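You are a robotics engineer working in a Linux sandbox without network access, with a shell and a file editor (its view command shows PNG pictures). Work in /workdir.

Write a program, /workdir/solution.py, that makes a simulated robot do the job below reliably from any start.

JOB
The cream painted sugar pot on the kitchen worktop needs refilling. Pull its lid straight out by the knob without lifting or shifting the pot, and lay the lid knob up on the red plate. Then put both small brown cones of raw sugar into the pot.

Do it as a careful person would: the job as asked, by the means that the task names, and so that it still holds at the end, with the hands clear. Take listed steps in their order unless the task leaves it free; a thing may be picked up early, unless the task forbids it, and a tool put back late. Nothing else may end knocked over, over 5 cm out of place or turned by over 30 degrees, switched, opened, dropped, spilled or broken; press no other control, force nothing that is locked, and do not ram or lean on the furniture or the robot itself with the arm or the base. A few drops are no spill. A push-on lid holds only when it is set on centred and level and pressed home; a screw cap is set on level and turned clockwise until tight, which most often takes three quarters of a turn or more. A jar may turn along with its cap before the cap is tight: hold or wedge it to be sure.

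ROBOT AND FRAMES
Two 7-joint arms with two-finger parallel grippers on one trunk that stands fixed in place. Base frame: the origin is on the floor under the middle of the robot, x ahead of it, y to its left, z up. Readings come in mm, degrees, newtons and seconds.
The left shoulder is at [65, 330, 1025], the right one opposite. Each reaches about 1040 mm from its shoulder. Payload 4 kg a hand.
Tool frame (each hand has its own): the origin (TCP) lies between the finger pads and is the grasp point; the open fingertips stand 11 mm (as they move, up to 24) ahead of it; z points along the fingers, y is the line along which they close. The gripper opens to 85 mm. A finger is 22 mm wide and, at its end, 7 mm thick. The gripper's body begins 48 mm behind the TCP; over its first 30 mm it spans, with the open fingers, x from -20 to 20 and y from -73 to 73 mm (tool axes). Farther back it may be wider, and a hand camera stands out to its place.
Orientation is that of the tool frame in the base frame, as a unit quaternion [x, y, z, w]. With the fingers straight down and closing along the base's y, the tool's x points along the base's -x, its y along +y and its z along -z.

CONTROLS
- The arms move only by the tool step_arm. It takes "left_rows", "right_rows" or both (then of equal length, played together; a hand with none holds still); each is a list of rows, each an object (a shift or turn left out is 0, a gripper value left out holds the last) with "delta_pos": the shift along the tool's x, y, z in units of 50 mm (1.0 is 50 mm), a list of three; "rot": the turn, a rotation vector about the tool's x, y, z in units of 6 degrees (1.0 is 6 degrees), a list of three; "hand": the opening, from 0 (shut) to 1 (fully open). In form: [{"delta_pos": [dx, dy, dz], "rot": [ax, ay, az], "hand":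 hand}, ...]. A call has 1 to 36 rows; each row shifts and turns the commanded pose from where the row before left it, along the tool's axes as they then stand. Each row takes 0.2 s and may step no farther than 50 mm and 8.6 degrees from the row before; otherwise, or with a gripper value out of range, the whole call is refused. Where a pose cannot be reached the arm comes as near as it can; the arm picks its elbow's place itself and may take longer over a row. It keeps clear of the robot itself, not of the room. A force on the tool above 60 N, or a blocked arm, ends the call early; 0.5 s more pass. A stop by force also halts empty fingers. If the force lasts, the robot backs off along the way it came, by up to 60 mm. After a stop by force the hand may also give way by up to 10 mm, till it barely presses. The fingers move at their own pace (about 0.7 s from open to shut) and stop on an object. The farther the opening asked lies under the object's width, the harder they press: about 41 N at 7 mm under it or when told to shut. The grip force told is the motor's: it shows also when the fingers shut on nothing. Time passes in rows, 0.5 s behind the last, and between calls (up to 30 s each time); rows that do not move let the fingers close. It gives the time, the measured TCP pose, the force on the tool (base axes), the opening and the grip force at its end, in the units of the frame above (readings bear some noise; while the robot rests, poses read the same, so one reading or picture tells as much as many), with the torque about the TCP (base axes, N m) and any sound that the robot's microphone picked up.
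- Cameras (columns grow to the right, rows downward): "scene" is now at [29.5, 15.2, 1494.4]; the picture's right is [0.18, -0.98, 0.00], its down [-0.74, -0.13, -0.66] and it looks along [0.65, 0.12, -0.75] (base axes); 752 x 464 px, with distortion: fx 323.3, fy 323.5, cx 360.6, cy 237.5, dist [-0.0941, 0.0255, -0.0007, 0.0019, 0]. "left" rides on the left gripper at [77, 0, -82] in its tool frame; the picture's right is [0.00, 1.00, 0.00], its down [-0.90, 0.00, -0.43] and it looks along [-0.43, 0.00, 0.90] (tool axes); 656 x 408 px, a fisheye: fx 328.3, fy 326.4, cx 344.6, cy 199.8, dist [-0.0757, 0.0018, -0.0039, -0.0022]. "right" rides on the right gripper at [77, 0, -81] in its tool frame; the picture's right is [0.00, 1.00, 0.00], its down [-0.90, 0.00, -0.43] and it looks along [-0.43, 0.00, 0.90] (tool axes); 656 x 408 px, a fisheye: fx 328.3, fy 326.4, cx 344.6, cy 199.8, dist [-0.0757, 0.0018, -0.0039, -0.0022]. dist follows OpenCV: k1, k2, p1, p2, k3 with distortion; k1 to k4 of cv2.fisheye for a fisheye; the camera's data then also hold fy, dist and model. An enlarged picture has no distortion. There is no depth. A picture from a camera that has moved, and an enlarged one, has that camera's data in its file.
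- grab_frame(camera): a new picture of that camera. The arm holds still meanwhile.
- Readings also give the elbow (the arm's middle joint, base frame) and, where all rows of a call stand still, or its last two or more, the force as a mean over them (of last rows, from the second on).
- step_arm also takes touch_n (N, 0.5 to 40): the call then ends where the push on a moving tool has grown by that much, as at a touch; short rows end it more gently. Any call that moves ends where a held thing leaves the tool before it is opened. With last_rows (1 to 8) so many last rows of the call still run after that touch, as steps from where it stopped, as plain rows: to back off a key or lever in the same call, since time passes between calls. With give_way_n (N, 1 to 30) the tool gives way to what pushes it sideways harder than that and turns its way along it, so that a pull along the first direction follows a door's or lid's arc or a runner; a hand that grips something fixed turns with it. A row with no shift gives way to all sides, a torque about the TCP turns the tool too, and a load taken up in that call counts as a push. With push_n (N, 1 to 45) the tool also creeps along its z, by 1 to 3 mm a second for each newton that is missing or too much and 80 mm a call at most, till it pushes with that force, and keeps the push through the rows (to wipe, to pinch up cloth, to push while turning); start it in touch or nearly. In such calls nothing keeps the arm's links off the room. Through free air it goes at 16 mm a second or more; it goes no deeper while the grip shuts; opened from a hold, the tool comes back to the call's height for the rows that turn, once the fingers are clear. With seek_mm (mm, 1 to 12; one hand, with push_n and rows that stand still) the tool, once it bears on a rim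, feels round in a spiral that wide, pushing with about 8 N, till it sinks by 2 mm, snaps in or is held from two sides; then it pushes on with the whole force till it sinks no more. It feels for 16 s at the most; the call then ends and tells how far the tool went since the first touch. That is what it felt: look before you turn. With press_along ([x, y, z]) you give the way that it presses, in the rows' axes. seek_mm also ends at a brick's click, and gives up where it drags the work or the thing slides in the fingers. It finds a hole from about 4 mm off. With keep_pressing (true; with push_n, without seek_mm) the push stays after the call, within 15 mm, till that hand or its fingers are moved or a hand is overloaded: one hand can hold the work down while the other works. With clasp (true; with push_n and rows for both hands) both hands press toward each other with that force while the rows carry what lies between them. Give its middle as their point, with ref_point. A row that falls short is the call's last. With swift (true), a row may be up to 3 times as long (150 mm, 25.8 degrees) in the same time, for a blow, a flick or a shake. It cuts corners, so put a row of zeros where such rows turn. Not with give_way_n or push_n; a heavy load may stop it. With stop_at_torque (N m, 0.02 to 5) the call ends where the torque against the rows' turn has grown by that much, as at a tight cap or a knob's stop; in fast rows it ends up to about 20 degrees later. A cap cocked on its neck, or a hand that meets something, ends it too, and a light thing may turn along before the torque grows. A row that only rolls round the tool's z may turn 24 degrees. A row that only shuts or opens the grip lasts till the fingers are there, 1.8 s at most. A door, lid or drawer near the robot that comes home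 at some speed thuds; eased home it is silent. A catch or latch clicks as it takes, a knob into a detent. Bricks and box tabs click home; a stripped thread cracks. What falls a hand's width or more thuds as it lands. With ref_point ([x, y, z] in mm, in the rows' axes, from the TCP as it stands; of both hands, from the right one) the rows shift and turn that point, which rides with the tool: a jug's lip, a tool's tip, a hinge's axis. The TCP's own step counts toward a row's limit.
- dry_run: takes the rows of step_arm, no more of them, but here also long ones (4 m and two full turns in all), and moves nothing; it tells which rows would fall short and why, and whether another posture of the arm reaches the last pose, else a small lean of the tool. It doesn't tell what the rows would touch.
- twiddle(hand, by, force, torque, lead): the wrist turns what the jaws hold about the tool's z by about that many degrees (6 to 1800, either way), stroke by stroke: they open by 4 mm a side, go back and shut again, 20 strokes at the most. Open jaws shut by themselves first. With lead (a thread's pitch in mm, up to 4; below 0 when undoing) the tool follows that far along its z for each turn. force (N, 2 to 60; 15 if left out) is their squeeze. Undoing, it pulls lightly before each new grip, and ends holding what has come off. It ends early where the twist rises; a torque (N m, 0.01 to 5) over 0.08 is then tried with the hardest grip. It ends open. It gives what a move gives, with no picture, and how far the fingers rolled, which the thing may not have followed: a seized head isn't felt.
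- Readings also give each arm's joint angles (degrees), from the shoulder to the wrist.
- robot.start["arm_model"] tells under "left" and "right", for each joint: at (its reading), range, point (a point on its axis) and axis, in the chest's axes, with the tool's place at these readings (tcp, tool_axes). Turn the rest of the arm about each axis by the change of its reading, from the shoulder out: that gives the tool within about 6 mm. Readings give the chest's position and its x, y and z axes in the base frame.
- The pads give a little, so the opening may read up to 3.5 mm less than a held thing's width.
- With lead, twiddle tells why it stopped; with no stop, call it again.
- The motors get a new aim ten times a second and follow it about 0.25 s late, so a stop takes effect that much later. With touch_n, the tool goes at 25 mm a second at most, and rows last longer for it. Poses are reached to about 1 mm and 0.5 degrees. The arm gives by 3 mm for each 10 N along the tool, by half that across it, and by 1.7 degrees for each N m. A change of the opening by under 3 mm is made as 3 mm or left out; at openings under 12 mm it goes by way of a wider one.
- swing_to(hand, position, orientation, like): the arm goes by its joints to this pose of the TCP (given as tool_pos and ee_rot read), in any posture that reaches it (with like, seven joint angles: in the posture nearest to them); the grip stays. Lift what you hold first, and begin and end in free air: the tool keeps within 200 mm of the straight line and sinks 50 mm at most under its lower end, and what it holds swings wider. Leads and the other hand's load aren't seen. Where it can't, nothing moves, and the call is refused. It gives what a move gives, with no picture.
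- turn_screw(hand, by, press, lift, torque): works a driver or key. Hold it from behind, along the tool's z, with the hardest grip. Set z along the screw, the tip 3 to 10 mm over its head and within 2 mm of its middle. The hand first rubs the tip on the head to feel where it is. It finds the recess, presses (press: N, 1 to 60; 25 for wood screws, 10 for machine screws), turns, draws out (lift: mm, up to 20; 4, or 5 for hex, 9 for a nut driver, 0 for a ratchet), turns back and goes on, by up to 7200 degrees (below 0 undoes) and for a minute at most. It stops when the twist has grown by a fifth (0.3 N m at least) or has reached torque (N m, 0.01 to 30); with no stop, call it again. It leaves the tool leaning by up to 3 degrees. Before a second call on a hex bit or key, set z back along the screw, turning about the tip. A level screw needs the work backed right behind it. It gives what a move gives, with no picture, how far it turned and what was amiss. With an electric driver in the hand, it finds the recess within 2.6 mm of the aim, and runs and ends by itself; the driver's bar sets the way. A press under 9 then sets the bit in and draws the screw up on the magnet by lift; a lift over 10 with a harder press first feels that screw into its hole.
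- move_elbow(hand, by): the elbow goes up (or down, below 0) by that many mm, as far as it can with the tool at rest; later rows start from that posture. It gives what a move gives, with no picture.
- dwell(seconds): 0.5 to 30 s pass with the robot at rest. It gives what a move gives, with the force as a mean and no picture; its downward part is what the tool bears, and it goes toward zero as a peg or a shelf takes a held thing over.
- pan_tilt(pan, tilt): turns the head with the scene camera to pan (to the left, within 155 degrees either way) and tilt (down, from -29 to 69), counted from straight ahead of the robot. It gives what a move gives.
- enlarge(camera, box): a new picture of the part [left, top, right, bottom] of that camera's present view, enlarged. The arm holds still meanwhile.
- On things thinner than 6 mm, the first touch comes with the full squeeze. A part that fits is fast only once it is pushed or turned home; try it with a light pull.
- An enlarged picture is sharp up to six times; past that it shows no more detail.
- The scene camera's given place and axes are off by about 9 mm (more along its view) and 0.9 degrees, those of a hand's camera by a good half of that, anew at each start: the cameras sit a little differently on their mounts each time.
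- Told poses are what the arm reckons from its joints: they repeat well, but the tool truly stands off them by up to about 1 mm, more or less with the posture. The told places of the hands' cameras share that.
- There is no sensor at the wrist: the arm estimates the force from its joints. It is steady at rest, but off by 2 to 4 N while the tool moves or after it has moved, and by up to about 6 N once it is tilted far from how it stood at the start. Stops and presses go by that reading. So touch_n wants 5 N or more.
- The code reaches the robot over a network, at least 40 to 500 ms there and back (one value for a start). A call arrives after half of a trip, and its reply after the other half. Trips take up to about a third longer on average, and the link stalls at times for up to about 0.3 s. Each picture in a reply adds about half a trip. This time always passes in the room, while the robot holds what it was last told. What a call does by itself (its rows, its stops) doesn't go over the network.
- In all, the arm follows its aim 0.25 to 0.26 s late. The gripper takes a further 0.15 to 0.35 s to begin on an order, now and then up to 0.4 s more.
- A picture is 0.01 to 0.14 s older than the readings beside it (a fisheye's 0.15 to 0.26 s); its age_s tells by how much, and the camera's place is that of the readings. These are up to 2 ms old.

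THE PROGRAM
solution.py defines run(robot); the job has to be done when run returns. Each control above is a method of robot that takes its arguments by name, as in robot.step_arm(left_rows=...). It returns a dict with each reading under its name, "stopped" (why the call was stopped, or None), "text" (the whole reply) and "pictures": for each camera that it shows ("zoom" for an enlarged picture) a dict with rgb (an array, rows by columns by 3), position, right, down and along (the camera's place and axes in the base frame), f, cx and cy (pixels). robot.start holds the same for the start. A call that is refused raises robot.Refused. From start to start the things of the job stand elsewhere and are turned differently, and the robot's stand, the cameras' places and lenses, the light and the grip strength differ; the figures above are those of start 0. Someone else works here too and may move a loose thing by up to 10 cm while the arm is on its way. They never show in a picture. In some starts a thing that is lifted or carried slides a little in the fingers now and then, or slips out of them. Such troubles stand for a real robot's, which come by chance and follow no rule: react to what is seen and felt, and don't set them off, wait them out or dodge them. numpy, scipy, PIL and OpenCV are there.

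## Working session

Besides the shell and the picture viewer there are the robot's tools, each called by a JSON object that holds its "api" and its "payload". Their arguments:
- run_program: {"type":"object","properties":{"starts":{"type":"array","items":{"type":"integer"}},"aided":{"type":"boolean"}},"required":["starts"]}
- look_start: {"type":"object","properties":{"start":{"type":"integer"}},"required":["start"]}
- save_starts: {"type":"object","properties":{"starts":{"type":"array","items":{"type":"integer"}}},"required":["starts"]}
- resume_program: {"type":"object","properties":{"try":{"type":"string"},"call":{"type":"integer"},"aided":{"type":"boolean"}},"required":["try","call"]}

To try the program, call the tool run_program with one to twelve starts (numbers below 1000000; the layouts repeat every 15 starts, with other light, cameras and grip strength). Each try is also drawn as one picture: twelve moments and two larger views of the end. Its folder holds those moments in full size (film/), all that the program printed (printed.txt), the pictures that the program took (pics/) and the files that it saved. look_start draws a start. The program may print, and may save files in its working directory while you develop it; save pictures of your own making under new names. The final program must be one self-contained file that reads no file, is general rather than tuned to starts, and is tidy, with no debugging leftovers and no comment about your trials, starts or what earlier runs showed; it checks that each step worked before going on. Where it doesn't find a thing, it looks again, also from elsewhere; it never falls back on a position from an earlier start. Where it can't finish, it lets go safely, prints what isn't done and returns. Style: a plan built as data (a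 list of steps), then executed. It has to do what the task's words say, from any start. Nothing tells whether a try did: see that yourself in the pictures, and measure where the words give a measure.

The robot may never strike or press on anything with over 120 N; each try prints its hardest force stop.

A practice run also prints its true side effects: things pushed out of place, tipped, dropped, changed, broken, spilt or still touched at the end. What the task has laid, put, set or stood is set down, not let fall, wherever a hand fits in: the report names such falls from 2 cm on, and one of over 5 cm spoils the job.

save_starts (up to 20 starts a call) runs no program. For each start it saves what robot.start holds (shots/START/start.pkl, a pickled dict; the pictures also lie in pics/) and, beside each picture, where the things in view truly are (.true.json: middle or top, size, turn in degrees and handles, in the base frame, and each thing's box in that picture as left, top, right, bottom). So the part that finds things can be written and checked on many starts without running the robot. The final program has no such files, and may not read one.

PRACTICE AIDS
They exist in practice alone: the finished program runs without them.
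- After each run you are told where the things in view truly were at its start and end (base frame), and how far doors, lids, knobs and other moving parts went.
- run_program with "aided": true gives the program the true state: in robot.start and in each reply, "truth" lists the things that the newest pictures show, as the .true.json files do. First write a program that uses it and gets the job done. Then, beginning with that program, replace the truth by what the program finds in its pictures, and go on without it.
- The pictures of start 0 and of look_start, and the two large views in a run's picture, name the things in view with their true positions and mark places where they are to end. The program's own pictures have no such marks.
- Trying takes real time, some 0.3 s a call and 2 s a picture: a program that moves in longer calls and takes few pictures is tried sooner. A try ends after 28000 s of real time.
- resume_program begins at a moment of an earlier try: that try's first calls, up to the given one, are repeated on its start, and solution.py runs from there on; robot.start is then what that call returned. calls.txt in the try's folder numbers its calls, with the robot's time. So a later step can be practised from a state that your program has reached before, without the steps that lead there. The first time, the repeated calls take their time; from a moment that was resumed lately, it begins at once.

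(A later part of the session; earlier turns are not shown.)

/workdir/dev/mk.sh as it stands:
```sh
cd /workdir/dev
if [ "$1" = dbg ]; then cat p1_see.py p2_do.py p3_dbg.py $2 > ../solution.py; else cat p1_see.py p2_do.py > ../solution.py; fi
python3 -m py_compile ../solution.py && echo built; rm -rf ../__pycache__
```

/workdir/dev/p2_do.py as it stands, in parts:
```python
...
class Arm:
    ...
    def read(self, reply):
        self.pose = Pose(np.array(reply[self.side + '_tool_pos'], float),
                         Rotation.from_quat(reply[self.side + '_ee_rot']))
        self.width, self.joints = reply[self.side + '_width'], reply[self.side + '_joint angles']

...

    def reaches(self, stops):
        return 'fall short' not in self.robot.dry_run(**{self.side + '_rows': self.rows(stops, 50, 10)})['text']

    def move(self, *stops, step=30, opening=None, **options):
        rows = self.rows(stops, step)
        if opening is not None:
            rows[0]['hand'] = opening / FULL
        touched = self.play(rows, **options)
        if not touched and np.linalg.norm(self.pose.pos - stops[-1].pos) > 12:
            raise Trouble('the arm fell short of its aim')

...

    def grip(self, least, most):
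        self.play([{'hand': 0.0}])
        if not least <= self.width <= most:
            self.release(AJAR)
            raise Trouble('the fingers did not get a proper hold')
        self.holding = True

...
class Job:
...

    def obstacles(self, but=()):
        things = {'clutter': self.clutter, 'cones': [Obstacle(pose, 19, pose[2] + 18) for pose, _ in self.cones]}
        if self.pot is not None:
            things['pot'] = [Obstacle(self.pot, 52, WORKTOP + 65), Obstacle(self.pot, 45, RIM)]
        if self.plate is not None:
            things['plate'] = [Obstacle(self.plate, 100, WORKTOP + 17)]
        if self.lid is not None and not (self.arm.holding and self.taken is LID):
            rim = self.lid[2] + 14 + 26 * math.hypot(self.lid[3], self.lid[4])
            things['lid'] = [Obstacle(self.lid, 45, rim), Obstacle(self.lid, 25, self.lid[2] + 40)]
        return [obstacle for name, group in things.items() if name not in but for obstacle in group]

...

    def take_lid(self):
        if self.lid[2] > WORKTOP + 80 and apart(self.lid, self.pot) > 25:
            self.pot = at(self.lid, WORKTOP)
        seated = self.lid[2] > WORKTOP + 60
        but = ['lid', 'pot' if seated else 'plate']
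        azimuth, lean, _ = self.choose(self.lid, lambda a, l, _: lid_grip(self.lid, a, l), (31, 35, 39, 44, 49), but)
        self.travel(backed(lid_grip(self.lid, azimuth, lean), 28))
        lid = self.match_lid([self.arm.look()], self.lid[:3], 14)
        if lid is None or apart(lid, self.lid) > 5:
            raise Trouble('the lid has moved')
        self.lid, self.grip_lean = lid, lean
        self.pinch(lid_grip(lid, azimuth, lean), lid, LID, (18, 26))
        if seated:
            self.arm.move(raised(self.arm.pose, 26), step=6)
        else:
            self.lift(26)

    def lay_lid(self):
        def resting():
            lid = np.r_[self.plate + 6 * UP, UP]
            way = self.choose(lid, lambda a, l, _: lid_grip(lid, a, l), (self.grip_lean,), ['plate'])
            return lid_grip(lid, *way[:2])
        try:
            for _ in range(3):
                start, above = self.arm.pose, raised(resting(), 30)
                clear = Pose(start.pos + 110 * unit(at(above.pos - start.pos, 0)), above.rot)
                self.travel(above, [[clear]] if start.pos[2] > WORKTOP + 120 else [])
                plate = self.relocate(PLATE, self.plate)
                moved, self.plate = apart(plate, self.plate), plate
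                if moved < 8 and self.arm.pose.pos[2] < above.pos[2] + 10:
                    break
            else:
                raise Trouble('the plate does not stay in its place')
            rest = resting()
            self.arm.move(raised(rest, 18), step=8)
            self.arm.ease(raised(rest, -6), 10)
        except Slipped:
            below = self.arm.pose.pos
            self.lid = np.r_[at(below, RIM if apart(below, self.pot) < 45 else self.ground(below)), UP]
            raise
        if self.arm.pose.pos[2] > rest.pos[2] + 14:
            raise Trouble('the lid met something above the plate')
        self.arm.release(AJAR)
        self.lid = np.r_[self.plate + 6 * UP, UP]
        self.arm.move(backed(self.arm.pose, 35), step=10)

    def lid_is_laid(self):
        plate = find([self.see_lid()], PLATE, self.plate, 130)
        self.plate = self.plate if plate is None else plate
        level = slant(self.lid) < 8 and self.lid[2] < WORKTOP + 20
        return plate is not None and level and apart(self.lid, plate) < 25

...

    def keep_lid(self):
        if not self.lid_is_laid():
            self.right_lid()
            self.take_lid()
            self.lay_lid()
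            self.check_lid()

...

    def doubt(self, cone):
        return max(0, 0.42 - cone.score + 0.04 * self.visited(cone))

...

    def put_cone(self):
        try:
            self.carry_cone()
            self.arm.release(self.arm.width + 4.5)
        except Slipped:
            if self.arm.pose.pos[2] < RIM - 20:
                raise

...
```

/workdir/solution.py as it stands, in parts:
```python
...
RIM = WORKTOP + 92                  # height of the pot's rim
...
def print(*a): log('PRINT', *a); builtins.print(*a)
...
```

{"api": "run_program", "payload": {"starts": [300,301,302,303,304,305,306,307,308,309,310,311], "aided": true}}

```text
start 300: the program ran to its end; ended at 109 s after 79 calls; force stops 0; side effects: none; picture: runs/034_start300/film.png
truly, at the start (base frame, mm): sugar pot lid middle [744.0, 433.0, 1022.0], turned 115.0 degrees; stall plate middle [773.0, 221.0, 918.0], turned -135.0 degrees; small cone of raw sugar middle [678.0, 337.0, 928.0], turned -68.0 degrees; painted sugar pot middle [744.0, 433.0, 956.0], turned 115.0 degrees; small cone of raw sugar middle [515.0, 285.0, 928.0], turned 165.0 degrees; back right burner knob middle [265.0, 463.0, 845.0], turned to -0.0 degrees (shut 0.0, open 160.0); front right burner knob middle [194.0, 534.0, 845.0], turned to 0.0 degrees (shut 0.0, open 160.0); tub lid middle [653.0, 610.0, 1066.0], turned -135.0 degrees; storage tub middle [653.0, 610.0, 985.0], turned -135.0 degrees; back middle burner knob middle [120.0, 608.0, 845.0], turned to 0.0 degrees (shut 0.0, open 160.0)
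truly, at the end (base frame, mm): sugar pot lid middle [771.0, 221.0, 936.0], turned 97.0 degrees; stall plate middle [773.0, 221.0, 918.0], turned -135.0 degrees; small cone of raw sugar middle [732.0, 428.0, 932.0], turned -77.0 degrees; painted sugar pot middle [744.0, 433.0, 956.0], turned 115.0 degrees; small cone of raw sugar middle [769.0, 430.0, 939.0], turned -160.0 degrees; tub lid middle [653.0, 610.0, 1066.0], turned -135.0 degrees; storage tub middle [653.0, 610.0, 985.0], turned -135.0 degrees; hand gel pump middle [804.0, 549.0, 1172.0], slid to -0.0 (shut 0.0, open 14.0); back right burner knob middle [265.0, 463.0, 845.0], turned to -0.0 degrees (shut 0.0, open 160.0); jar of mayonnaise middle [304.0, -502.0, 845.0], turned -115.0 degrees
truly, parts that move: back right burner knob turns from 0 (shut) to 160 (open) degrees: -0 at the start, -0 to -0 on the way, -0 at the end; front right burner knob turns from 0 (shut) to 160 (open) degrees: 0 at the start, 0 to 0 on the way, 0 at the end; back middle burner knob turns from 0 (shut) to 160 (open) degrees: 0 at the start, 0 to 0 on the way, 0 at the end; hand gel pump slides from 0 (shut) to 14 (open) mm: -0 at the start, -0 to -0 on the way, -0 at the end
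Done: the lid lies on the plate and both cones are in the pot.

start 301: the program ran to its end; ended at 130 s after 92 calls; force stops 0; side effects: none; picture: runs/034_start301/film.png
truly, at the start (base frame, mm): sugar pot lid middle [220.0, 779.0, 1022.0], turned -90.0 degrees; stall plate middle [341.0, 586.0, 918.0], turned -113.0 degrees; small cone of raw sugar middle [185.0, 642.0, 928.0], turned 144.0 degrees; painted sugar pot middle [220.0, 779.0, 956.0], turned -90.0 degrees; small cone of raw sugar middle [53.0, 584.0, 928.0], turned -48.0 degrees
truly, at the end (base frame, mm): sugar pot lid middle [341.0, 586.0, 936.0], turned -148.0 degrees; stall plate middle [341.0, 586.0, 918.0], turned -113.0 degrees; small cone of raw sugar middle [211.0, 767.0, 932.0], turned 54.0 degrees; painted sugar pot middle [220.0, 779.0, 956.0], turned -90.0 degrees; small cone of raw sugar middle [230.0, 793.0, 933.0], turned -43.0 degrees; hand gel bottle middle [130.0, 919.0, 1020.0], turned 0.0 degrees; storage tub middle [-20.0, 839.0, 985.0], turned -90.0 degrees
truly, parts that move: hand gel pump slides from 0 (shut) to 14 (open) mm: -0 at the start, -0 to -0 on the way, -0 at the end; back right burner knob turns from 0 (shut) to 160 (open) degrees: -0 at the start, -0 to -0 on the way, -0 at the end; front right burner knob turns from 0 (shut) to 160 (open) degrees: 0 at the start, 0 to 0 on the way, 0 at the end
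put the second cone into the pot: the cone has moved
Done: the lid lies on the plate and both cones are in the pot.

start 302: the program ran to its end; ended at 111 s after 80 calls; force stops 0; side effects: none; picture: runs/034_start302/film.png
truly, at the start (base frame, mm): sugar pot lid middle [732.0, 351.0, 1022.0], turned -135.0 degrees; stall plate middle [725.0, 174.0, 918.0], turned -135.0 degrees; small cone of raw sugar middle [409.0, 374.0, 928.0], turned -138.0 degrees; painted sugar pot middle [732.0, 351.0, 956.0], turned -135.0 degrees; small cone of raw sugar middle [590.0, 369.0, 928.0], turned 37.0 degrees; tub lid middle [605.0, 563.0, 1066.0], turned -135.0 degrees; storage tub middle [605.0, 563.0, 985.0], turned -135.0 degrees; back right burner knob middle [265.0, 463.0, 845.0], turned to -0.0 degrees (shut 0.0, open 160.0); hand gel pump middle [756.0, 502.0, 1172.0], slid to -0.0 (shut 0.0, open 14.0); front right burner knob middle [194.0, 534.0, 845.0], turned to 0.0 degrees (shut 0.0, open 160.0)
truly, at the end (base frame, mm): sugar pot lid middle [727.0, 174.0, 936.0], turned -150.0 degrees; stall plate middle [725.0, 174.0, 918.0], turned -135.0 degrees; small cone of raw sugar middle [749.0, 349.0, 935.0], turned -109.0 degrees; painted sugar pot middle [733.0, 351.0, 956.0], turned -135.0 degrees; small cone of raw sugar middle [718.0, 355.0, 933.0], turned 35.0 degrees; tub lid middle [605.0, 563.0, 1066.0], turned -135.0 degrees; hand gel pump middle [756.0, 502.0, 1172.0], slid to -0.0 (shut 0.0, open 14.0); storage tub middle [605.0, 563.0, 985.0], turned -135.0 degrees; jar of mayonnaise middle [304.0, -502.0, 845.0], turned -115.0 degrees; back right burner knob middle [265.0, 463.0, 845.0], turned to -0.0 degrees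 (shut 0.0, open 160.0); hand gel bottle middle [768.0, 514.0, 1020.0], turned -45.0 degrees
truly, parts that move: back right burner knob turns from 0 (shut) to 160 (open) degrees: -0 at the start, -0 to -0 on the way, -0 at the end; hand gel pump slides from 0 (shut) to 14 (open) mm: -0 at the start, -0 to -0 on the way, -0 at the end; front right burner knob turns from 0 (shut) to 160 (open) degrees: 0 at the start, 0 to 0 on the way, 0 at the end; back middle burner knob turns from 0 (shut) to 160 (open) degrees: 0 at the start, 0 to 0 on the way, 0 at the end
Done: the lid lies on the plate and both cones are in the pot.

start 303: the program ran to its end; ended at 141 s after 96 calls; force stops 0; side effects: none; picture: runs/034_start303/film.png
truly, at the start (base frame, mm): sugar pot lid middle [738.0, 420.0, 1022.0], turned -114.0 degrees; stall plate middle [775.0, 168.0, 918.0], turned -148.0 degrees; small cone of raw sugar middle [572.0, 289.0, 928.0], turned -102.0 degrees; painted sugar pot middle [738.0, 420.0, 956.0], turned -114.0 degrees; small cone of raw sugar middle [479.0, 424.0, 928.0], turned -61.0 degrees; tub lid middle [622.0, 580.0, 1066.0], turned -135.0 degrees; back right burner knob middle [265.0, 463.0, 845.0], turned to -0.0 degrees (shut 0.0, open 160.0); storage tub middle [622.0, 580.0, 985.0], turned -135.0 degrees; hand gel pump middle [773.0, 519.0, 1172.0], slid to -0.0 (shut 0.0, open 14.0); front right burner knob middle [194.0, 534.0, 845.0], turned to 0.0 degrees (shut 0.0, open 160.0)
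truly, at the end (base frame, mm): sugar pot lid middle [773.0, 168.0, 936.0], turned -134.0 degrees; stall plate middle [775.0, 168.0, 918.0], turned -148.0 degrees; small cone of raw sugar middle [746.0, 422.0, 932.0], turned -91.0 degrees; painted sugar pot middle [738.0, 420.0, 956.0], turned -114.0 degrees; small cone of raw sugar middle [751.0, 421.0, 968.0], turned -66.0 degrees; tub lid middle [622.0, 580.0, 1066.0], turned -135.0 degrees; storage tub middle [622.0, 580.0, 985.0], turned -135.0 degrees; jar of mayonnaise middle [304.0, -502.0, 845.0], turned -115.0 degrees; hand gel bottle middle [785.0, 530.0, 1020.0], turned -45.0 degrees; back right burner knob middle [265.0, 463.0, 845.0], turned to -0.0 degrees (shut 0.0, open 160.0)
truly, parts that move: back right burner knob turns from 0 (shut) to 160 (open) degrees: -0 at the start, -0 to -0 on the way, -0 at the end; hand gel pump slides from 0 (shut) to 14 (open) mm: -0 at the start, -0 to -0 on the way, -0 at the end; front right burner knob turns from 0 (shut) to 160 (open) degrees: 0 at the start, 0 to 0 on the way, 0 at the end; back middle burner knob turns from 0 (shut) to 160 (open) degrees: 0 at the start, 0 to 0 on the way, 0 at the end
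put the second cone into the pot: it slipped out of the fingers
Done: the lid lies on the plate and both cones are in the pot.

start 304: the program ran to its end; ended at 131 s after 92 calls; force stops 0; side effects: none; picture: runs/034_start304/film.png
truly, at the start (base frame, mm): sugar pot lid middle [768.0, 386.0, 1022.0], turned -135.0 degrees; stall plate middle [761.0, 209.0, 918.0], turned -135.0 degrees; small cone of raw sugar middle [614.0, 306.0, 928.0], turned -139.0 degrees; painted sugar pot middle [768.0, 386.0, 956.0], turned -135.0 degrees; small cone of raw sugar middle [557.0, 395.0, 928.0], turned -171.0 degrees; back right burner knob middle [300.0, 498.0, 845.0], turned to -0.0 degrees (shut 0.0, open 160.0); front right burner knob middle [229.0, 569.0, 845.0], turned to 0.0 degrees (shut 0.0, open 160.0)
truly, at the end (base frame, mm): sugar pot lid middle [760.0, 210.0, 936.0], turned -149.0 degrees; stall plate middle [761.0, 209.0, 918.0], turned -135.0 degrees; small cone of raw sugar middle [753.0, 388.0, 932.0], turned -136.0 degrees; painted sugar pot middle [768.0, 386.0, 956.0], turned -135.0 degrees; small cone of raw sugar middle [785.0, 389.0, 934.0], turned 146.0 degrees; tub lid middle [641.0, 598.0, 1066.0], turned -135.0 degrees; storage tub middle [641.0, 598.0, 985.0], turned -135.0 degrees; jar of mayonnaise middle [340.0, -467.0, 845.0], turned -115.0 degrees; back right burner knob middle [300.0, 498.0, 845.0], turned to -0.0 degrees (shut 0.0, open 160.0); hand gel bottle middle [803.0, 549.0, 1020.0], turned -45.0 degrees
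truly, parts that move: back right burner knob turns from 0 (shut) to 160 (open) degrees: -0 at the start, -0 to -0 on the way, -0 at the end; front right burner knob turns from 0 (shut) to 160 (open) degrees: 0 at the start, 0 to 0 on the way, 0 at the end; hand gel pump slides from 0 (shut) to 14 (open) mm: -0 at the start, -0 to -0 on the way, -0 at the end
put the second cone into the pot: the cone has moved
Done: the lid lies on the plate and both cones are in the pot.

start 305: the program ran to its end; ended at 120 s after 80 calls; force stops 0; side effects: none; picture: runs/034_start305/film.png
truly, at the start (base frame, mm): sugar pot lid middle [711.0, 405.0, 1022.0], turned -65.0 degrees; stall plate middle [779.0, 187.0, 918.0], turned -124.0 degrees; small cone of raw sugar middle [531.0, 272.0, 928.0], turned -44.0 degrees; painted sugar pot middle [711.0, 405.0, 956.0], turned -65.0 degrees; small cone of raw sugar middle [388.0, 428.0, 928.0], turned 164.0 degrees; back right burner knob middle [265.0, 463.0, 845.0], turned to -0.0 degrees (shut 0.0, open 160.0); tub lid middle [653.0, 611.0, 1066.0], turned -135.0 degrees; front right burner knob middle [194.0, 534.0, 845.0], turned to 0.0 degrees (shut 0.0, open 160.0); storage tub middle [653.0, 611.0, 985.0], turned -135.0 degrees
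truly, at the end (base frame, mm): sugar pot lid middle [778.0, 187.0, 936.0], turned -83.0 degrees; stall plate middle [779.0, 187.0, 918.0], turned -124.0 degrees; small cone of raw sugar middle [716.0, 405.0, 932.0], turned -40.0 degrees; painted sugar pot middle [711.0, 405.0, 956.0], turned -65.0 degrees; small cone of raw sugar middle [734.0, 408.0, 967.0], turned 155.0 degrees; tub lid middle [653.0, 611.0, 1066.0], turned -135.0 degrees; jar of mayonnaise middle [304.0, -502.0, 845.0], turned -115.0 degrees; storage tub middle [653.0, 611.0, 985.0], turned -135.0 degrees; back right burner knob middle [265.0, 463.0, 845.0], turned to -0.0 degrees (shut 0.0, open 160.0)
truly, parts that move: back right burner knob turns from 0 (shut) to 160 (open) degrees: -0 at the start, -0 to -0 on the way, -0 at the end; front right burner knob turns from 0 (shut) to 160 (open) degrees: 0 at the start, 0 to 0 on the way, 0 at the end; hand gel pump slides from 0 (shut) to 14 (open) mm: -0 at the start, -0 to -0 on the way, -0 at the end; back middle burner knob turns from 0 (shut) to 160 (open) degrees: 0 at the start, 0 to 0 on the way, 0 at the end; oven knob turns from 0 (shut) to 210 (open) degrees: -0 at the start, -0 to -0 on the way, -0 at the end
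Done: the lid lies on the plate and both cones are in the pot.

start 306: the program ran to its end; ended at 150 s after 101 calls; force stops 0; side effects: none; picture: runs/034_start306/film.png
truly, at the start (base frame, mm): sugar pot lid middle [816.0, 363.0, 1022.0], turned -135.0 degrees; stall plate middle [809.0, 187.0, 918.0], turned -135.0 degrees; small cone of raw sugar middle [564.0, 387.0, 928.0], turned -45.0 degrees; painted sugar pot middle [816.0, 363.0, 956.0], turned -135.0 degrees; small cone of raw sugar middle [717.0, 385.0, 928.0], turned 124.0 degrees; back right burner knob middle [336.0, 463.0, 845.0], turned to -0.0 degrees (shut 0.0, open 160.0)
truly, at the end (base frame, mm): sugar pot lid middle [809.0, 187.0, 936.0], turned -148.0 degrees; stall plate middle [809.0, 187.0, 918.0], turned -135.0 degrees; small cone of raw sugar middle [825.0, 376.0, 929.0], turned -28.0 degrees; painted sugar pot middle [816.0, 364.0, 956.0], turned -135.0 degrees; small cone of raw sugar middle [803.0, 352.0, 928.0], turned 54.0 degrees; tub lid middle [689.0, 576.0, 1066.0], turned -135.0 degrees; hand gel pump middle [840.0, 515.0, 1172.0], slid to -0.0 (shut 0.0, open 14.0); storage tub middle [689.0, 576.0, 985.0], turned -135.0 degrees; jar of mayonnaise middle [375.0, -502.0, 845.0], turned -115.0 degrees; back right burner knob middle [336.0, 463.0, 845.0], turned to -0.0 degrees (shut 0.0, open 160.0); hand gel bottle middle [851.0, 526.0, 1020.0], turned -45.0 degrees
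truly, parts that move: back right burner knob turns from 0 (shut) to 160 (open) degrees: -0 at the start, -0 to -0 on the way, -0 at the end; hand gel pump slides from 0 (shut) to 14 (open) mm: -0 at the start, -0 to -0 on the way, -0 at the end; front right burner knob turns from 0 (shut) to 160 (open) degrees: 0 at the start, 0 to 0 on the way, 0 at the end; back middle burner knob turns from 0 (shut) to 160 (open) degrees: 0 at the start, 0 to 0 on the way, 0 at the end
put the first cone into the pot: no new cone shows in the pot
Done: the lid lies on the plate and both cones are in the pot.

start 307: the program ran to its end; ended at 119 s after 79 calls; force stops 0; side effects: none; picture: runs/034_start307/film.png
truly, at the start (base frame, mm): sugar pot lid middle [751.0, 444.0, 1022.0], turned -62.0 degrees; stall plate middle [768.0, 216.0, 918.0], turned -135.0 degrees; small cone of raw sugar middle [596.0, 442.0, 928.0], turned 169.0 degrees; painted sugar pot middle [751.0, 444.0, 956.0], turned -62.0 degrees; small cone of raw sugar middle [564.0, 397.0, 928.0], turned -139.0 degrees; back right burner knob middle [300.0, 498.0, 845.0], turned to -0.0 degrees (shut 0.0, open 160.0); tub lid middle [648.0, 605.0, 1066.0], turned -135.0 degrees; front right burner knob middle [229.0, 569.0, 845.0], turned to 0.0 degrees (shut 0.0, open 160.0); storage tub middle [648.0, 605.0, 985.0], turned -135.0 degrees
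truly, at the end (base frame, mm): sugar pot lid middle [769.0, 216.0, 936.0], turned -80.0 degrees; stall plate middle [768.0, 216.0, 918.0], turned -135.0 degrees; small cone of raw sugar middle [741.0, 431.0, 928.0], turned 63.0 degrees; painted sugar pot middle [751.0, 444.0, 956.0], turned -62.0 degrees; small cone of raw sugar middle [750.0, 461.0, 934.0], turned 170.0 degrees; tub lid middle [648.0, 605.0, 1066.0], turned -135.0 degrees; storage tub middle [648.0, 605.0, 985.0], turned -135.0 degrees; hand gel pump middle [799.0, 544.0, 1172.0], slid to -0.0 (shut 0.0, open 14.0); back right burner knob middle [300.0, 498.0, 845.0], turned to -0.0 degrees (shut 0.0, open 160.0); jar of mayonnaise middle [339.0, -467.0, 845.0], turned -115.0 degrees; hand gel bottle middle [810.0, 556.0, 1020.0], turned -45.0 degrees
truly, parts that move: back right burner knob turns from 0 (shut) to 160 (open) degrees: -0 at the start, -0 to -0 on the way, -0 at the end; front right burner knob turns from 0 (shut) to 160 (open) degrees: 0 at the start, 0 to 0 on the way, 0 at the end; hand gel pump slides from 0 (shut) to 14 (open) mm: -0 at the start, -0 to -0 on the way, -0 at the end; back middle burner knob turns from 0 (shut) to 160 (open) degrees: 0 at the start, 0 to 0 on the way, 0 at the end
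Done: the lid lies on the plate and both cones are in the pot.

start 308: the program ran to its end; ended at 131 s after 79 calls; force stops 0; side effects: none; picture: runs/034_start308/film.png
truly, at the start (base frame, mm): sugar pot lid middle [749.0, 367.0, 1022.0], turned -135.0 degrees; stall plate middle [742.0, 190.0, 918.0], turned -135.0 degrees; small cone of raw sugar middle [535.0, 260.0, 928.0], turned 62.0 degrees; painted sugar pot middle [749.0, 367.0, 956.0], turned -135.0 degrees; small cone of raw sugar middle [546.0, 475.0, 928.0], turned 46.0 degrees; tub lid middle [621.0, 579.0, 1066.0], turned -135.0 degrees; back right burner knob middle [265.0, 463.0, 845.0], turned to -0.0 degrees (shut 0.0, open 160.0); storage tub middle [621.0, 579.0, 985.0], turned -135.0 degrees; front right burner knob middle [194.0, 534.0, 845.0], turned to 0.0 degrees (shut 0.0, open 160.0); hand gel pump middle [773.0, 518.0, 1172.0], slid to -0.0 (shut 0.0, open 14.0)
truly, at the end (base frame, mm): sugar pot lid middle [743.0, 190.0, 936.0], turned -150.0 degrees; stall plate middle [742.0, 190.0, 918.0], turned -135.0 degrees; small cone of raw sugar middle [758.0, 368.0, 968.0], turned 68.0 degrees; painted sugar pot middle [749.0, 367.0, 956.0], turned -135.0 degrees; small cone of raw sugar middle [762.0, 363.0, 932.0], turned 63.0 degrees; tub lid middle [621.0, 579.0, 1066.0], turned -135.0 degrees; storage tub middle [621.0, 579.0, 985.0], turned -135.0 degrees; jar of mayonnaise middle [304.0, -502.0, 845.0], turned -115.0 degrees; back right burner knob middle [265.0, 463.0, 845.0], turned to -0.0 degrees (shut 0.0, open 160.0); hand gel bottle middle [784.0, 530.0, 1020.0], turned -45.0 degrees
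truly, parts that move: back right burner knob turns from 0 (shut) to 160 (open) degrees: -0 at the start, -0 to -0 on the way, -0 at the end; front right burner knob turns from 0 (shut) to 160 (open) degrees: 0 at the start, 0 to 0 on the way, 0 at the end; hand gel pump slides from 0 (shut) to 14 (open) mm: -0 at the start, -0 to -0 on the way, -0 at the end; back middle burner knob turns from 0 (shut) to 160 (open) degrees: 0 at the start, 0 to 0 on the way, 0 at the end
Done: the lid lies on the plate and both cones are in the pot.

start 309: the program ran to its end; ended at 168 s after 101 calls; force stops 0; side effects: none; picture: runs/034_start309/film.png
truly, at the start (base frame, mm): sugar pot lid middle [781.0, 452.0, 1022.0], turned 144.0 degrees; stall plate middle [745.0, 182.0, 918.0], turned 40.0 degrees; small cone of raw sugar middle [692.0, 356.0, 928.0], turned -144.0 degrees; painted sugar pot middle [781.0, 452.0, 956.0], turned 144.0 degrees; small cone of raw sugar middle [602.0, 477.0, 928.0], turned -150.0 degrees; back right burner knob middle [265.0, 463.0, 845.0], turned to -0.0 degrees (shut 0.0, open 160.0); front right burner knob middle [194.0, 534.0, 845.0], turned to 0.0 degrees (shut 0.0, open 160.0); tub lid middle [657.0, 614.0, 1066.0], turned -135.0 degrees; back middle burner knob middle [120.0, 608.0, 845.0], turned to 0.0 degrees (shut 0.0, open 160.0); storage tub middle [657.0, 614.0, 985.0], turned -135.0 degrees
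truly, at the end (base frame, mm): sugar pot lid middle [744.0, 182.0, 936.0], turned 122.0 degrees; stall plate middle [745.0, 182.0, 918.0], turned 40.0 degrees; small cone of raw sugar middle [771.0, 440.0, 933.0], turned -135.0 degrees; painted sugar pot middle [781.0, 452.0, 956.0], turned 144.0 degrees; small cone of raw sugar middle [791.0, 465.0, 934.0], turned 155.0 degrees; tub lid middle [657.0, 614.0, 1066.0], turned -135.0 degrees; storage tub middle [657.0, 614.0, 985.0], turned -135.0 degrees; hand gel pump middle [808.0, 554.0, 1172.0], slid to -0.0 (shut 0.0, open 14.0); jar of mayonnaise middle [304.0, -502.0, 845.0], turned -115.0 degrees; back right burner knob middle [265.0, 463.0, 845.0], turned to -0.0 degrees (shut 0.0, open 160.0)
truly, parts that move: back right burner knob turns from 0 (shut) to 160 (open) degrees: -0 at the start, -0 to -0 on the way, -0 at the end; front right burner knob turns from 0 (shut) to 160 (open) degrees: 0 at the start, 0 to 0 on the way, 0 at the end; back middle burner knob turns from 0 (shut) to 160 (open) degrees: 0 at the start, 0 to 0 on the way, 0 at the end; hand gel pump slides from 0 (shut) to 14 (open) mm: -0 at the start, -0 to -0 on the way, -0 at the end
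put the first cone into the pot: no new cone shows in the pot
Done: the lid lies on the plate and both cones are in the pot.

start 310: the program ran to its end; ended at 152 s after 112 calls; force stops 0; side effects: none; picture: runs/034_start310/film.png
truly, at the start (base frame, mm): sugar pot lid middle [875.0, 400.0, 1022.0], turned -53.0 degrees; stall plate middle [788.0, 206.0, 918.0], turned -138.0 degrees; small cone of raw sugar middle [516.0, 424.0, 928.0], turned 141.0 degrees; painted sugar pot middle [875.0, 400.0, 956.0], turned -53.0 degrees; small cone of raw sugar middle [666.0, 354.0, 928.0], turned 103.0 degrees
truly, at the end (base frame, mm): sugar pot lid middle [788.0, 208.0, 936.0], turned -67.0 degrees; stall plate middle [788.0, 206.0, 918.0], turned -138.0 degrees; small cone of raw sugar middle [886.0, 390.0, 932.0], turned 43.0 degrees; painted sugar pot middle [876.0, 400.0, 956.0], turned -52.0 degrees; small cone of raw sugar middle [862.0, 405.0, 932.0], turned 83.0 degrees; tub lid middle [687.0, 614.0, 1066.0], turned -135.0 degrees; hand gel pump middle [838.0, 554.0, 1172.0], slid to -0.0 (shut 0.0, open 14.0); storage tub middle [687.0, 614.0, 985.0], turned -135.0 degrees; jar of mayonnaise middle [375.0, -502.0, 845.0], turned -115.0 degrees; back right burner knob middle [336.0, 463.0, 845.0], turned to -0.0 degrees (shut 0.0, open 160.0); hand gel bottle middle [849.0, 565.0, 1020.0], turned -45.0 degrees
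truly, parts that move: hand gel pump slides from 0 (shut) to 14 (open) mm: -0 at the start, -0 to -0 on the way, -0 at the end; back right burner knob turns from 0 (shut) to 160 (open) degrees: -0 at the start, -0 to -0 on the way, -0 at the end; front right burner knob turns from 0 (shut) to 160 (open) degrees: 0 at the start, 0 to 0 on the way, 0 at the end; back middle burner knob turns from 0 (shut) to 160 (open) degrees: 0 at the start, 0 to 0 on the way, 0 at the end
put the first cone into the pot: the cone has moved
put the second cone into the pot: it slipped out of the fingers
Done: the lid lies on the plate and both cones are in the pot.

start 311: the program ran to its end; ended at 131 s after 92 calls; force stops 0; side effects: none; picture: runs/034_start311/film.png
truly, at the start (base frame, mm): sugar pot lid middle [753.0, 445.0, 1022.0], turned 47.0 degrees; stall plate middle [786.0, 246.0, 918.0], turned -135.0 degrees; small cone of raw sugar middle [650.0, 407.0, 928.0], turned 60.0 degrees; painted sugar pot middle [753.0, 445.0, 956.0], turned 47.0 degrees; small cone of raw sugar middle [611.0, 528.0, 928.0], turned -44.0 degrees; back right burner knob middle [300.0, 498.0, 845.0], turned to -0.0 degrees (shut 0.0, open 160.0)
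truly, at the end (base frame, mm): sugar pot lid middle [786.0, 246.0, 936.0], turned 31.0 degrees; stall plate middle [786.0, 246.0, 918.0], turned -135.0 degrees; small cone of raw sugar middle [756.0, 444.0, 932.0], turned 54.0 degrees; painted sugar pot middle [753.0, 445.0, 956.0], turned 47.0 degrees; small cone of raw sugar middle [775.0, 450.0, 966.0], turned -78.0 degrees; tub lid middle [666.0, 635.0, 1066.0], turned -135.0 degrees; storage tub middle [666.0, 635.0, 985.0], turned -135.0 degrees; hand gel pump middle [817.0, 574.0, 1172.0], slid to -0.0 (shut 0.0, open 14.0); jar of mayonnaise middle [340.0, -467.0, 845.0], turned -115.0 degrees; back right burner knob middle [300.0, 498.0, 845.0], turned to -0.0 degrees (shut 0.0, open 160.0)
truly, parts that move: back right burner knob turns from 0 (shut) to 160 (open) degrees: -0 at the start, -0 to -0 on the way, -0 at the end; hand gel pump slides from 0 (shut) to 14 (open) mm: -0 at the start, -0 to -0 on the way, -0 at the end; front right burner knob turns from 0 (shut) to 160 (open) degrees: 0 at the start, 0 to 0 on the way, 0 at the end
put the first cone into the pot: the cone has moved
Done: the lid lies on the plate and both cones are in the pot.
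```

```bash
cd /workdir/dev; for s in 306 309; do grep -n -B12 'no new cone' ../runs/034_start$s/log.txt | cut -c1-200 | grep -v 'enlarge\|choose'; done; grep -h 'CPU\|   dry' ../runs/034_*/log.txt | tr '\n' ' '
```

```text
70-== put_cone
72-   step_arm 12 t 69.2 pos [708.0, 382.9, 1039.1] F [-0.3, -0.9, 1.6] w 0.0 g 31.7 J [-6, 30, -1, 72, 0, 52, 2] stopped in row 5 (left hand): the held thing left the tool; the commanded pose is now 
73-   step_arm 1 t 70.6 pos [708.0, 383.0, 1039.2] F [-0.4, -1.0, 1.8] w 20.0 g 0.0 J [-6, 30, -1, 72, 0, 52, 2] 
74-== check_pot
75-   step_arm 2 t 71.7 pos [705.7, 382.9, 1044.7] F [0.9, -1.4, 1.0] w 20.0 g 0.0 J [-6, 30, -1, 72, 0, 53, 2] 
77-   step_arm 4 t 73.5 pos [769.8, 360.3, 1061.8] F [-1.9, -0.4, 1.9] w 46.1 g 0.2 J [-3, 35, -1, 62, 0, 53, 0] 
78-   grab_frame 12  [('lid', [809.0, 187.0, 936.0], 0), ('plate', [809.0, 187.0, 918.0], 0), ('sugar', [564.0, 387.0, 928.0], 0), ('pot', [816.0, 363.0, 956.0], 0), ('sugar', [687.0, 373.0, 928.0], 0
79-     find -> [816.2 362.9 910. ] 0.1s
81-     sugar_area -> 0 0.0s
82:PRINT put the first cone into the pot: no new cone shows in the pot
70-== put_cone
72-   step_arm 14 t 78.0 pos [697.9, 369.5, 987.8] F [0.7, 0.1, 1.0] w 0.0 g 21.7 J [7, 32, 11, 80, 3, 45, -20] stopped in row 4 (left hand): the held thing left the tool; the commanded pose is now th
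73-   step_arm 1 t 79.5 pos [697.7, 369.6, 988.1] F [0.6, -0.1, 1.2] w 19.9 g 0.1 J [7, 32, 11, 80, 3, 45, -20] 
74-== check_pot
75-   step_arm 7 t 81.8 pos [674.6, 361.6, 1039.6] F [1.0, -0.3, -0.8] w 19.9 g 0.1 J [8, 26, 11, 79, 4, 51, -20] 
77-   step_arm 5 t 84.1 pos [730.2, 444.2, 1061.6] F [-0.6, 0.1, -1.0] w 46.0 g 0.1 J [-7, 31, 4, 69, -4, 50, 2] 
78-   grab_frame 12  [('lid', [744.0, 182.0, 936.0], 0), ('plate', [745.0, 182.0, 918.0], 0), ('sugar', [703.0, 367.0, 928.0], 0), ('pot', [781.0, 452.0, 956.0], 0), ('sugar', [602.0, 477.0, 928.0], 0
79-     find -> [781.  451.2 910. ] 0.1s
81-     sugar_area -> 0 0.0s
82:PRINT put the first cone into the pot: no new cone shows in the pot
CPU 14.521448943 CPU 14.777980921000001 CPU 14.117845311 CPU 17.074033797 CPU 17.328464394 CPU 14.139239244 CPU 17.467937449 CPU 13.717599974 CPU 14.930888779 CPU 18.115276099 CPU 22.738853936 CPU 17.015825408 
```

View /workdir/runs/034_start310/film.png

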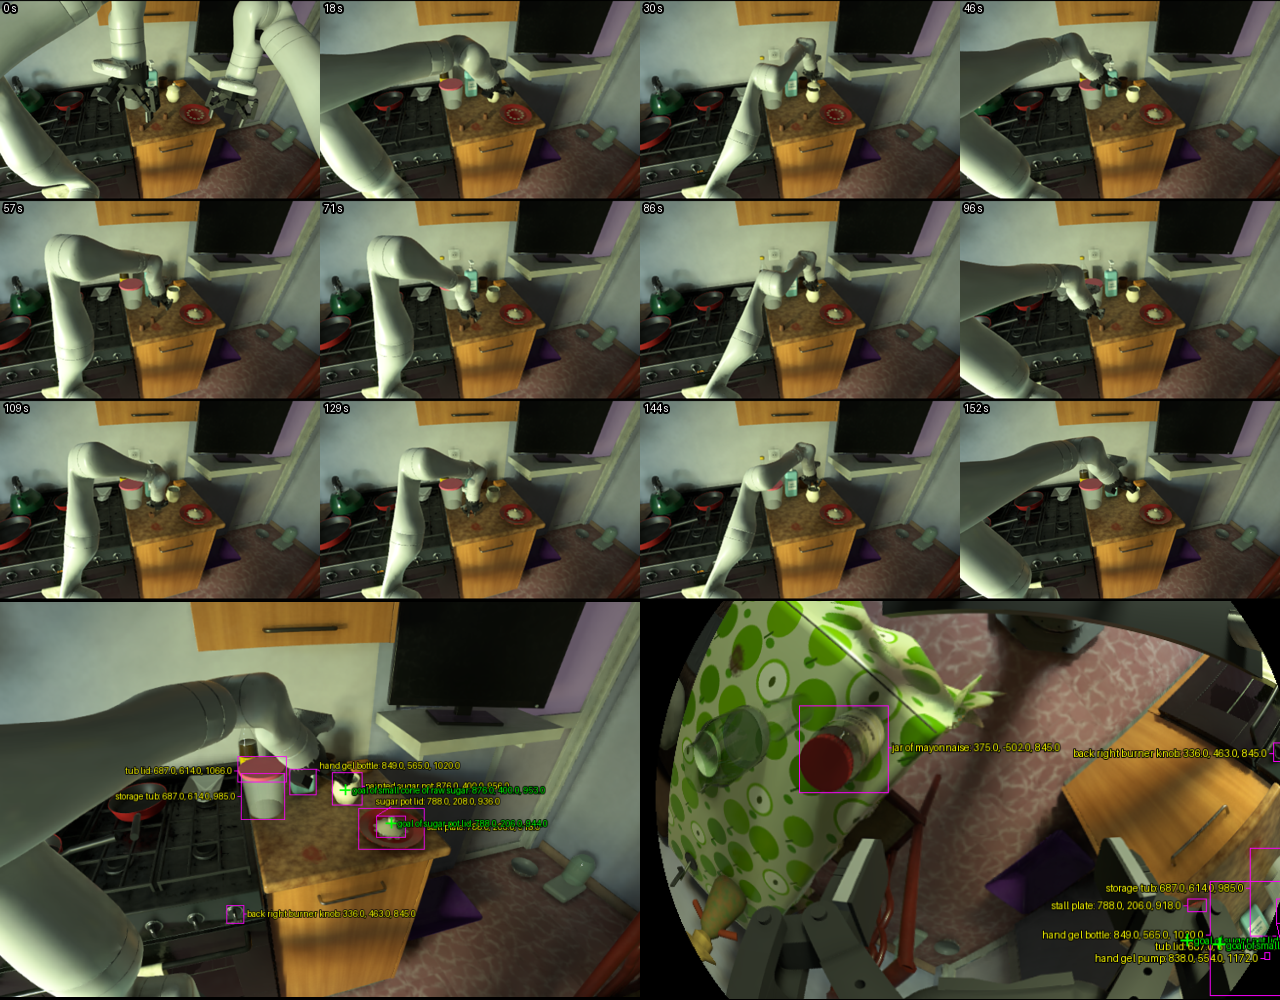

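```bash
cd /workdir/dev; for d in ../runs/03[0-4]_*; do echo -n "$(basename $d): "; grep -o 'sugar_area -> [0-9]*' $d/log.txt | awk '$3>0{printf $3" "}'; echo; done
```

```text
030_start200: 
030_start204: 
030_start205: 
030_start208: 
030_start213: 
030_start214: 
031_start204: 
031_start214: 
031_start216: 
031_start217: 
031_start226: 
031_start227: 
032_start230: 463 462 447 994 
032_start231: 440 444 435 849 
032_start234: 273 
032_start236: 261 257 258 260 259 553 
032_start239: 280 270 277 
032_start241: 258 259 259 735 
032_start247: 8 3 9 459 460 453 912 
032_start253: 401 404 399 397 864 
033_start234: 279 276 271 632 
033_start239: 523 
033_start243: 430 433 432 897 
033_start244: 447 
033_start248: 426 431 435 909 
033_start250: 420 426 429 828 
033_start251: 429 430 426 890 
033_start252: 258 254 251 819 
034_start300: 496 636 
034_start301: 270 746 
034_start302: 275 714 
034_start303: 276 491 
034_start304: 283 776 
034_start305: 253 673 
034_start306: 445 909 
034_start307: 512 947 
034_start308: 271 402 
034_start309: 265 798 
034_start310: 273 774 
034_start311: 247 724 
```

```bash
cd /workdir/dev; python3 - <<'E'
s=open('p2_do.py').read()
def doc(sig,text):
    global s
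    assert s.count(sig+'\n')==1,sig
    ind=' '*(len(sig)-len(sig.lstrip())+4)
    s=s.replace(sig+'\n',sig+'\n'+ind+'"""'+text+'"""\n')
doc('    def take_lid(self):','Pinch the knob and draw the lid straight out of the pot, or lift it from where it lies.')
doc('    def lay_lid(self):','Carry the lid over the plate, see that the plate is there, and set the lid down by touch.')
doc('    def lid_is_laid(self):','Look at lid and plate, and tell whether the lid lies level in the middle of the plate.')
doc('    def keep_lid(self):','Lay the lid anew if it or the plate has been moved meanwhile.')
doc('    def put_cone(self):','Let the cone go inside the neck; one that slips out at the rim may have fallen in all the same.')
doc('    def grip(self, least, most):','Shut the fingers, and check by their opening that they hold the thing.')
doc('    def doubt(self, cone):','By how much a match falls short of a sure one; each visit in vain adds to it.')
doc('    def obstacles(self, but=()):','The known things that stand about, other than those named.')
doc('    def reaches(self, stops):','Whether the arm can follow a way through the stops.')
doc('    def move(self, *stops, step=30, opening=None, **options):','Go through the stops in straight lines, and check that the hand arrives unless it touches something.')
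s=s.replace("""        except Slipped:
            if self.arm.pose.pos[2] < RIM - 20:
                raise
""","""        except Slipped:
            if self.arm.pose.pos[2] < RIM - 20:
                raise
            print('the cone slipped out of the fingers near the rim')
""")
open('p2_do.py','w').write(s)
E
sh mk.sh; awk 'length>120' ../solution.py; python3 -m pyflakes ../solution.py 2>&1 | head; grep -n -i 'truth\|open(\|pickle\|start [0-9]\|trial\|debug' ../solution.py; python3 - <<'E'
import ast,re
src=open('/workdir/solution.py').read(); t=ast.parse(src)
names=[n.name for n in ast.walk(t) if isinstance(n,(ast.FunctionDef,ast.ClassDef))]+[x.id for n in t.body if isinstance(n,ast.Assign) for tg in n.targets for x in ast.walk(tg) if isinstance(x,ast.Name)]
print([n for n in names if len(re.findall(r'\b'+n+r'\b',src))<2]); print(len(src.splitlines()))
E
md5sum ../solution.py
```

```text
built
python3.13: No module named pyflakes
[]
1173
951aeb548930592db75e3535015e3681  ../solution.py
```

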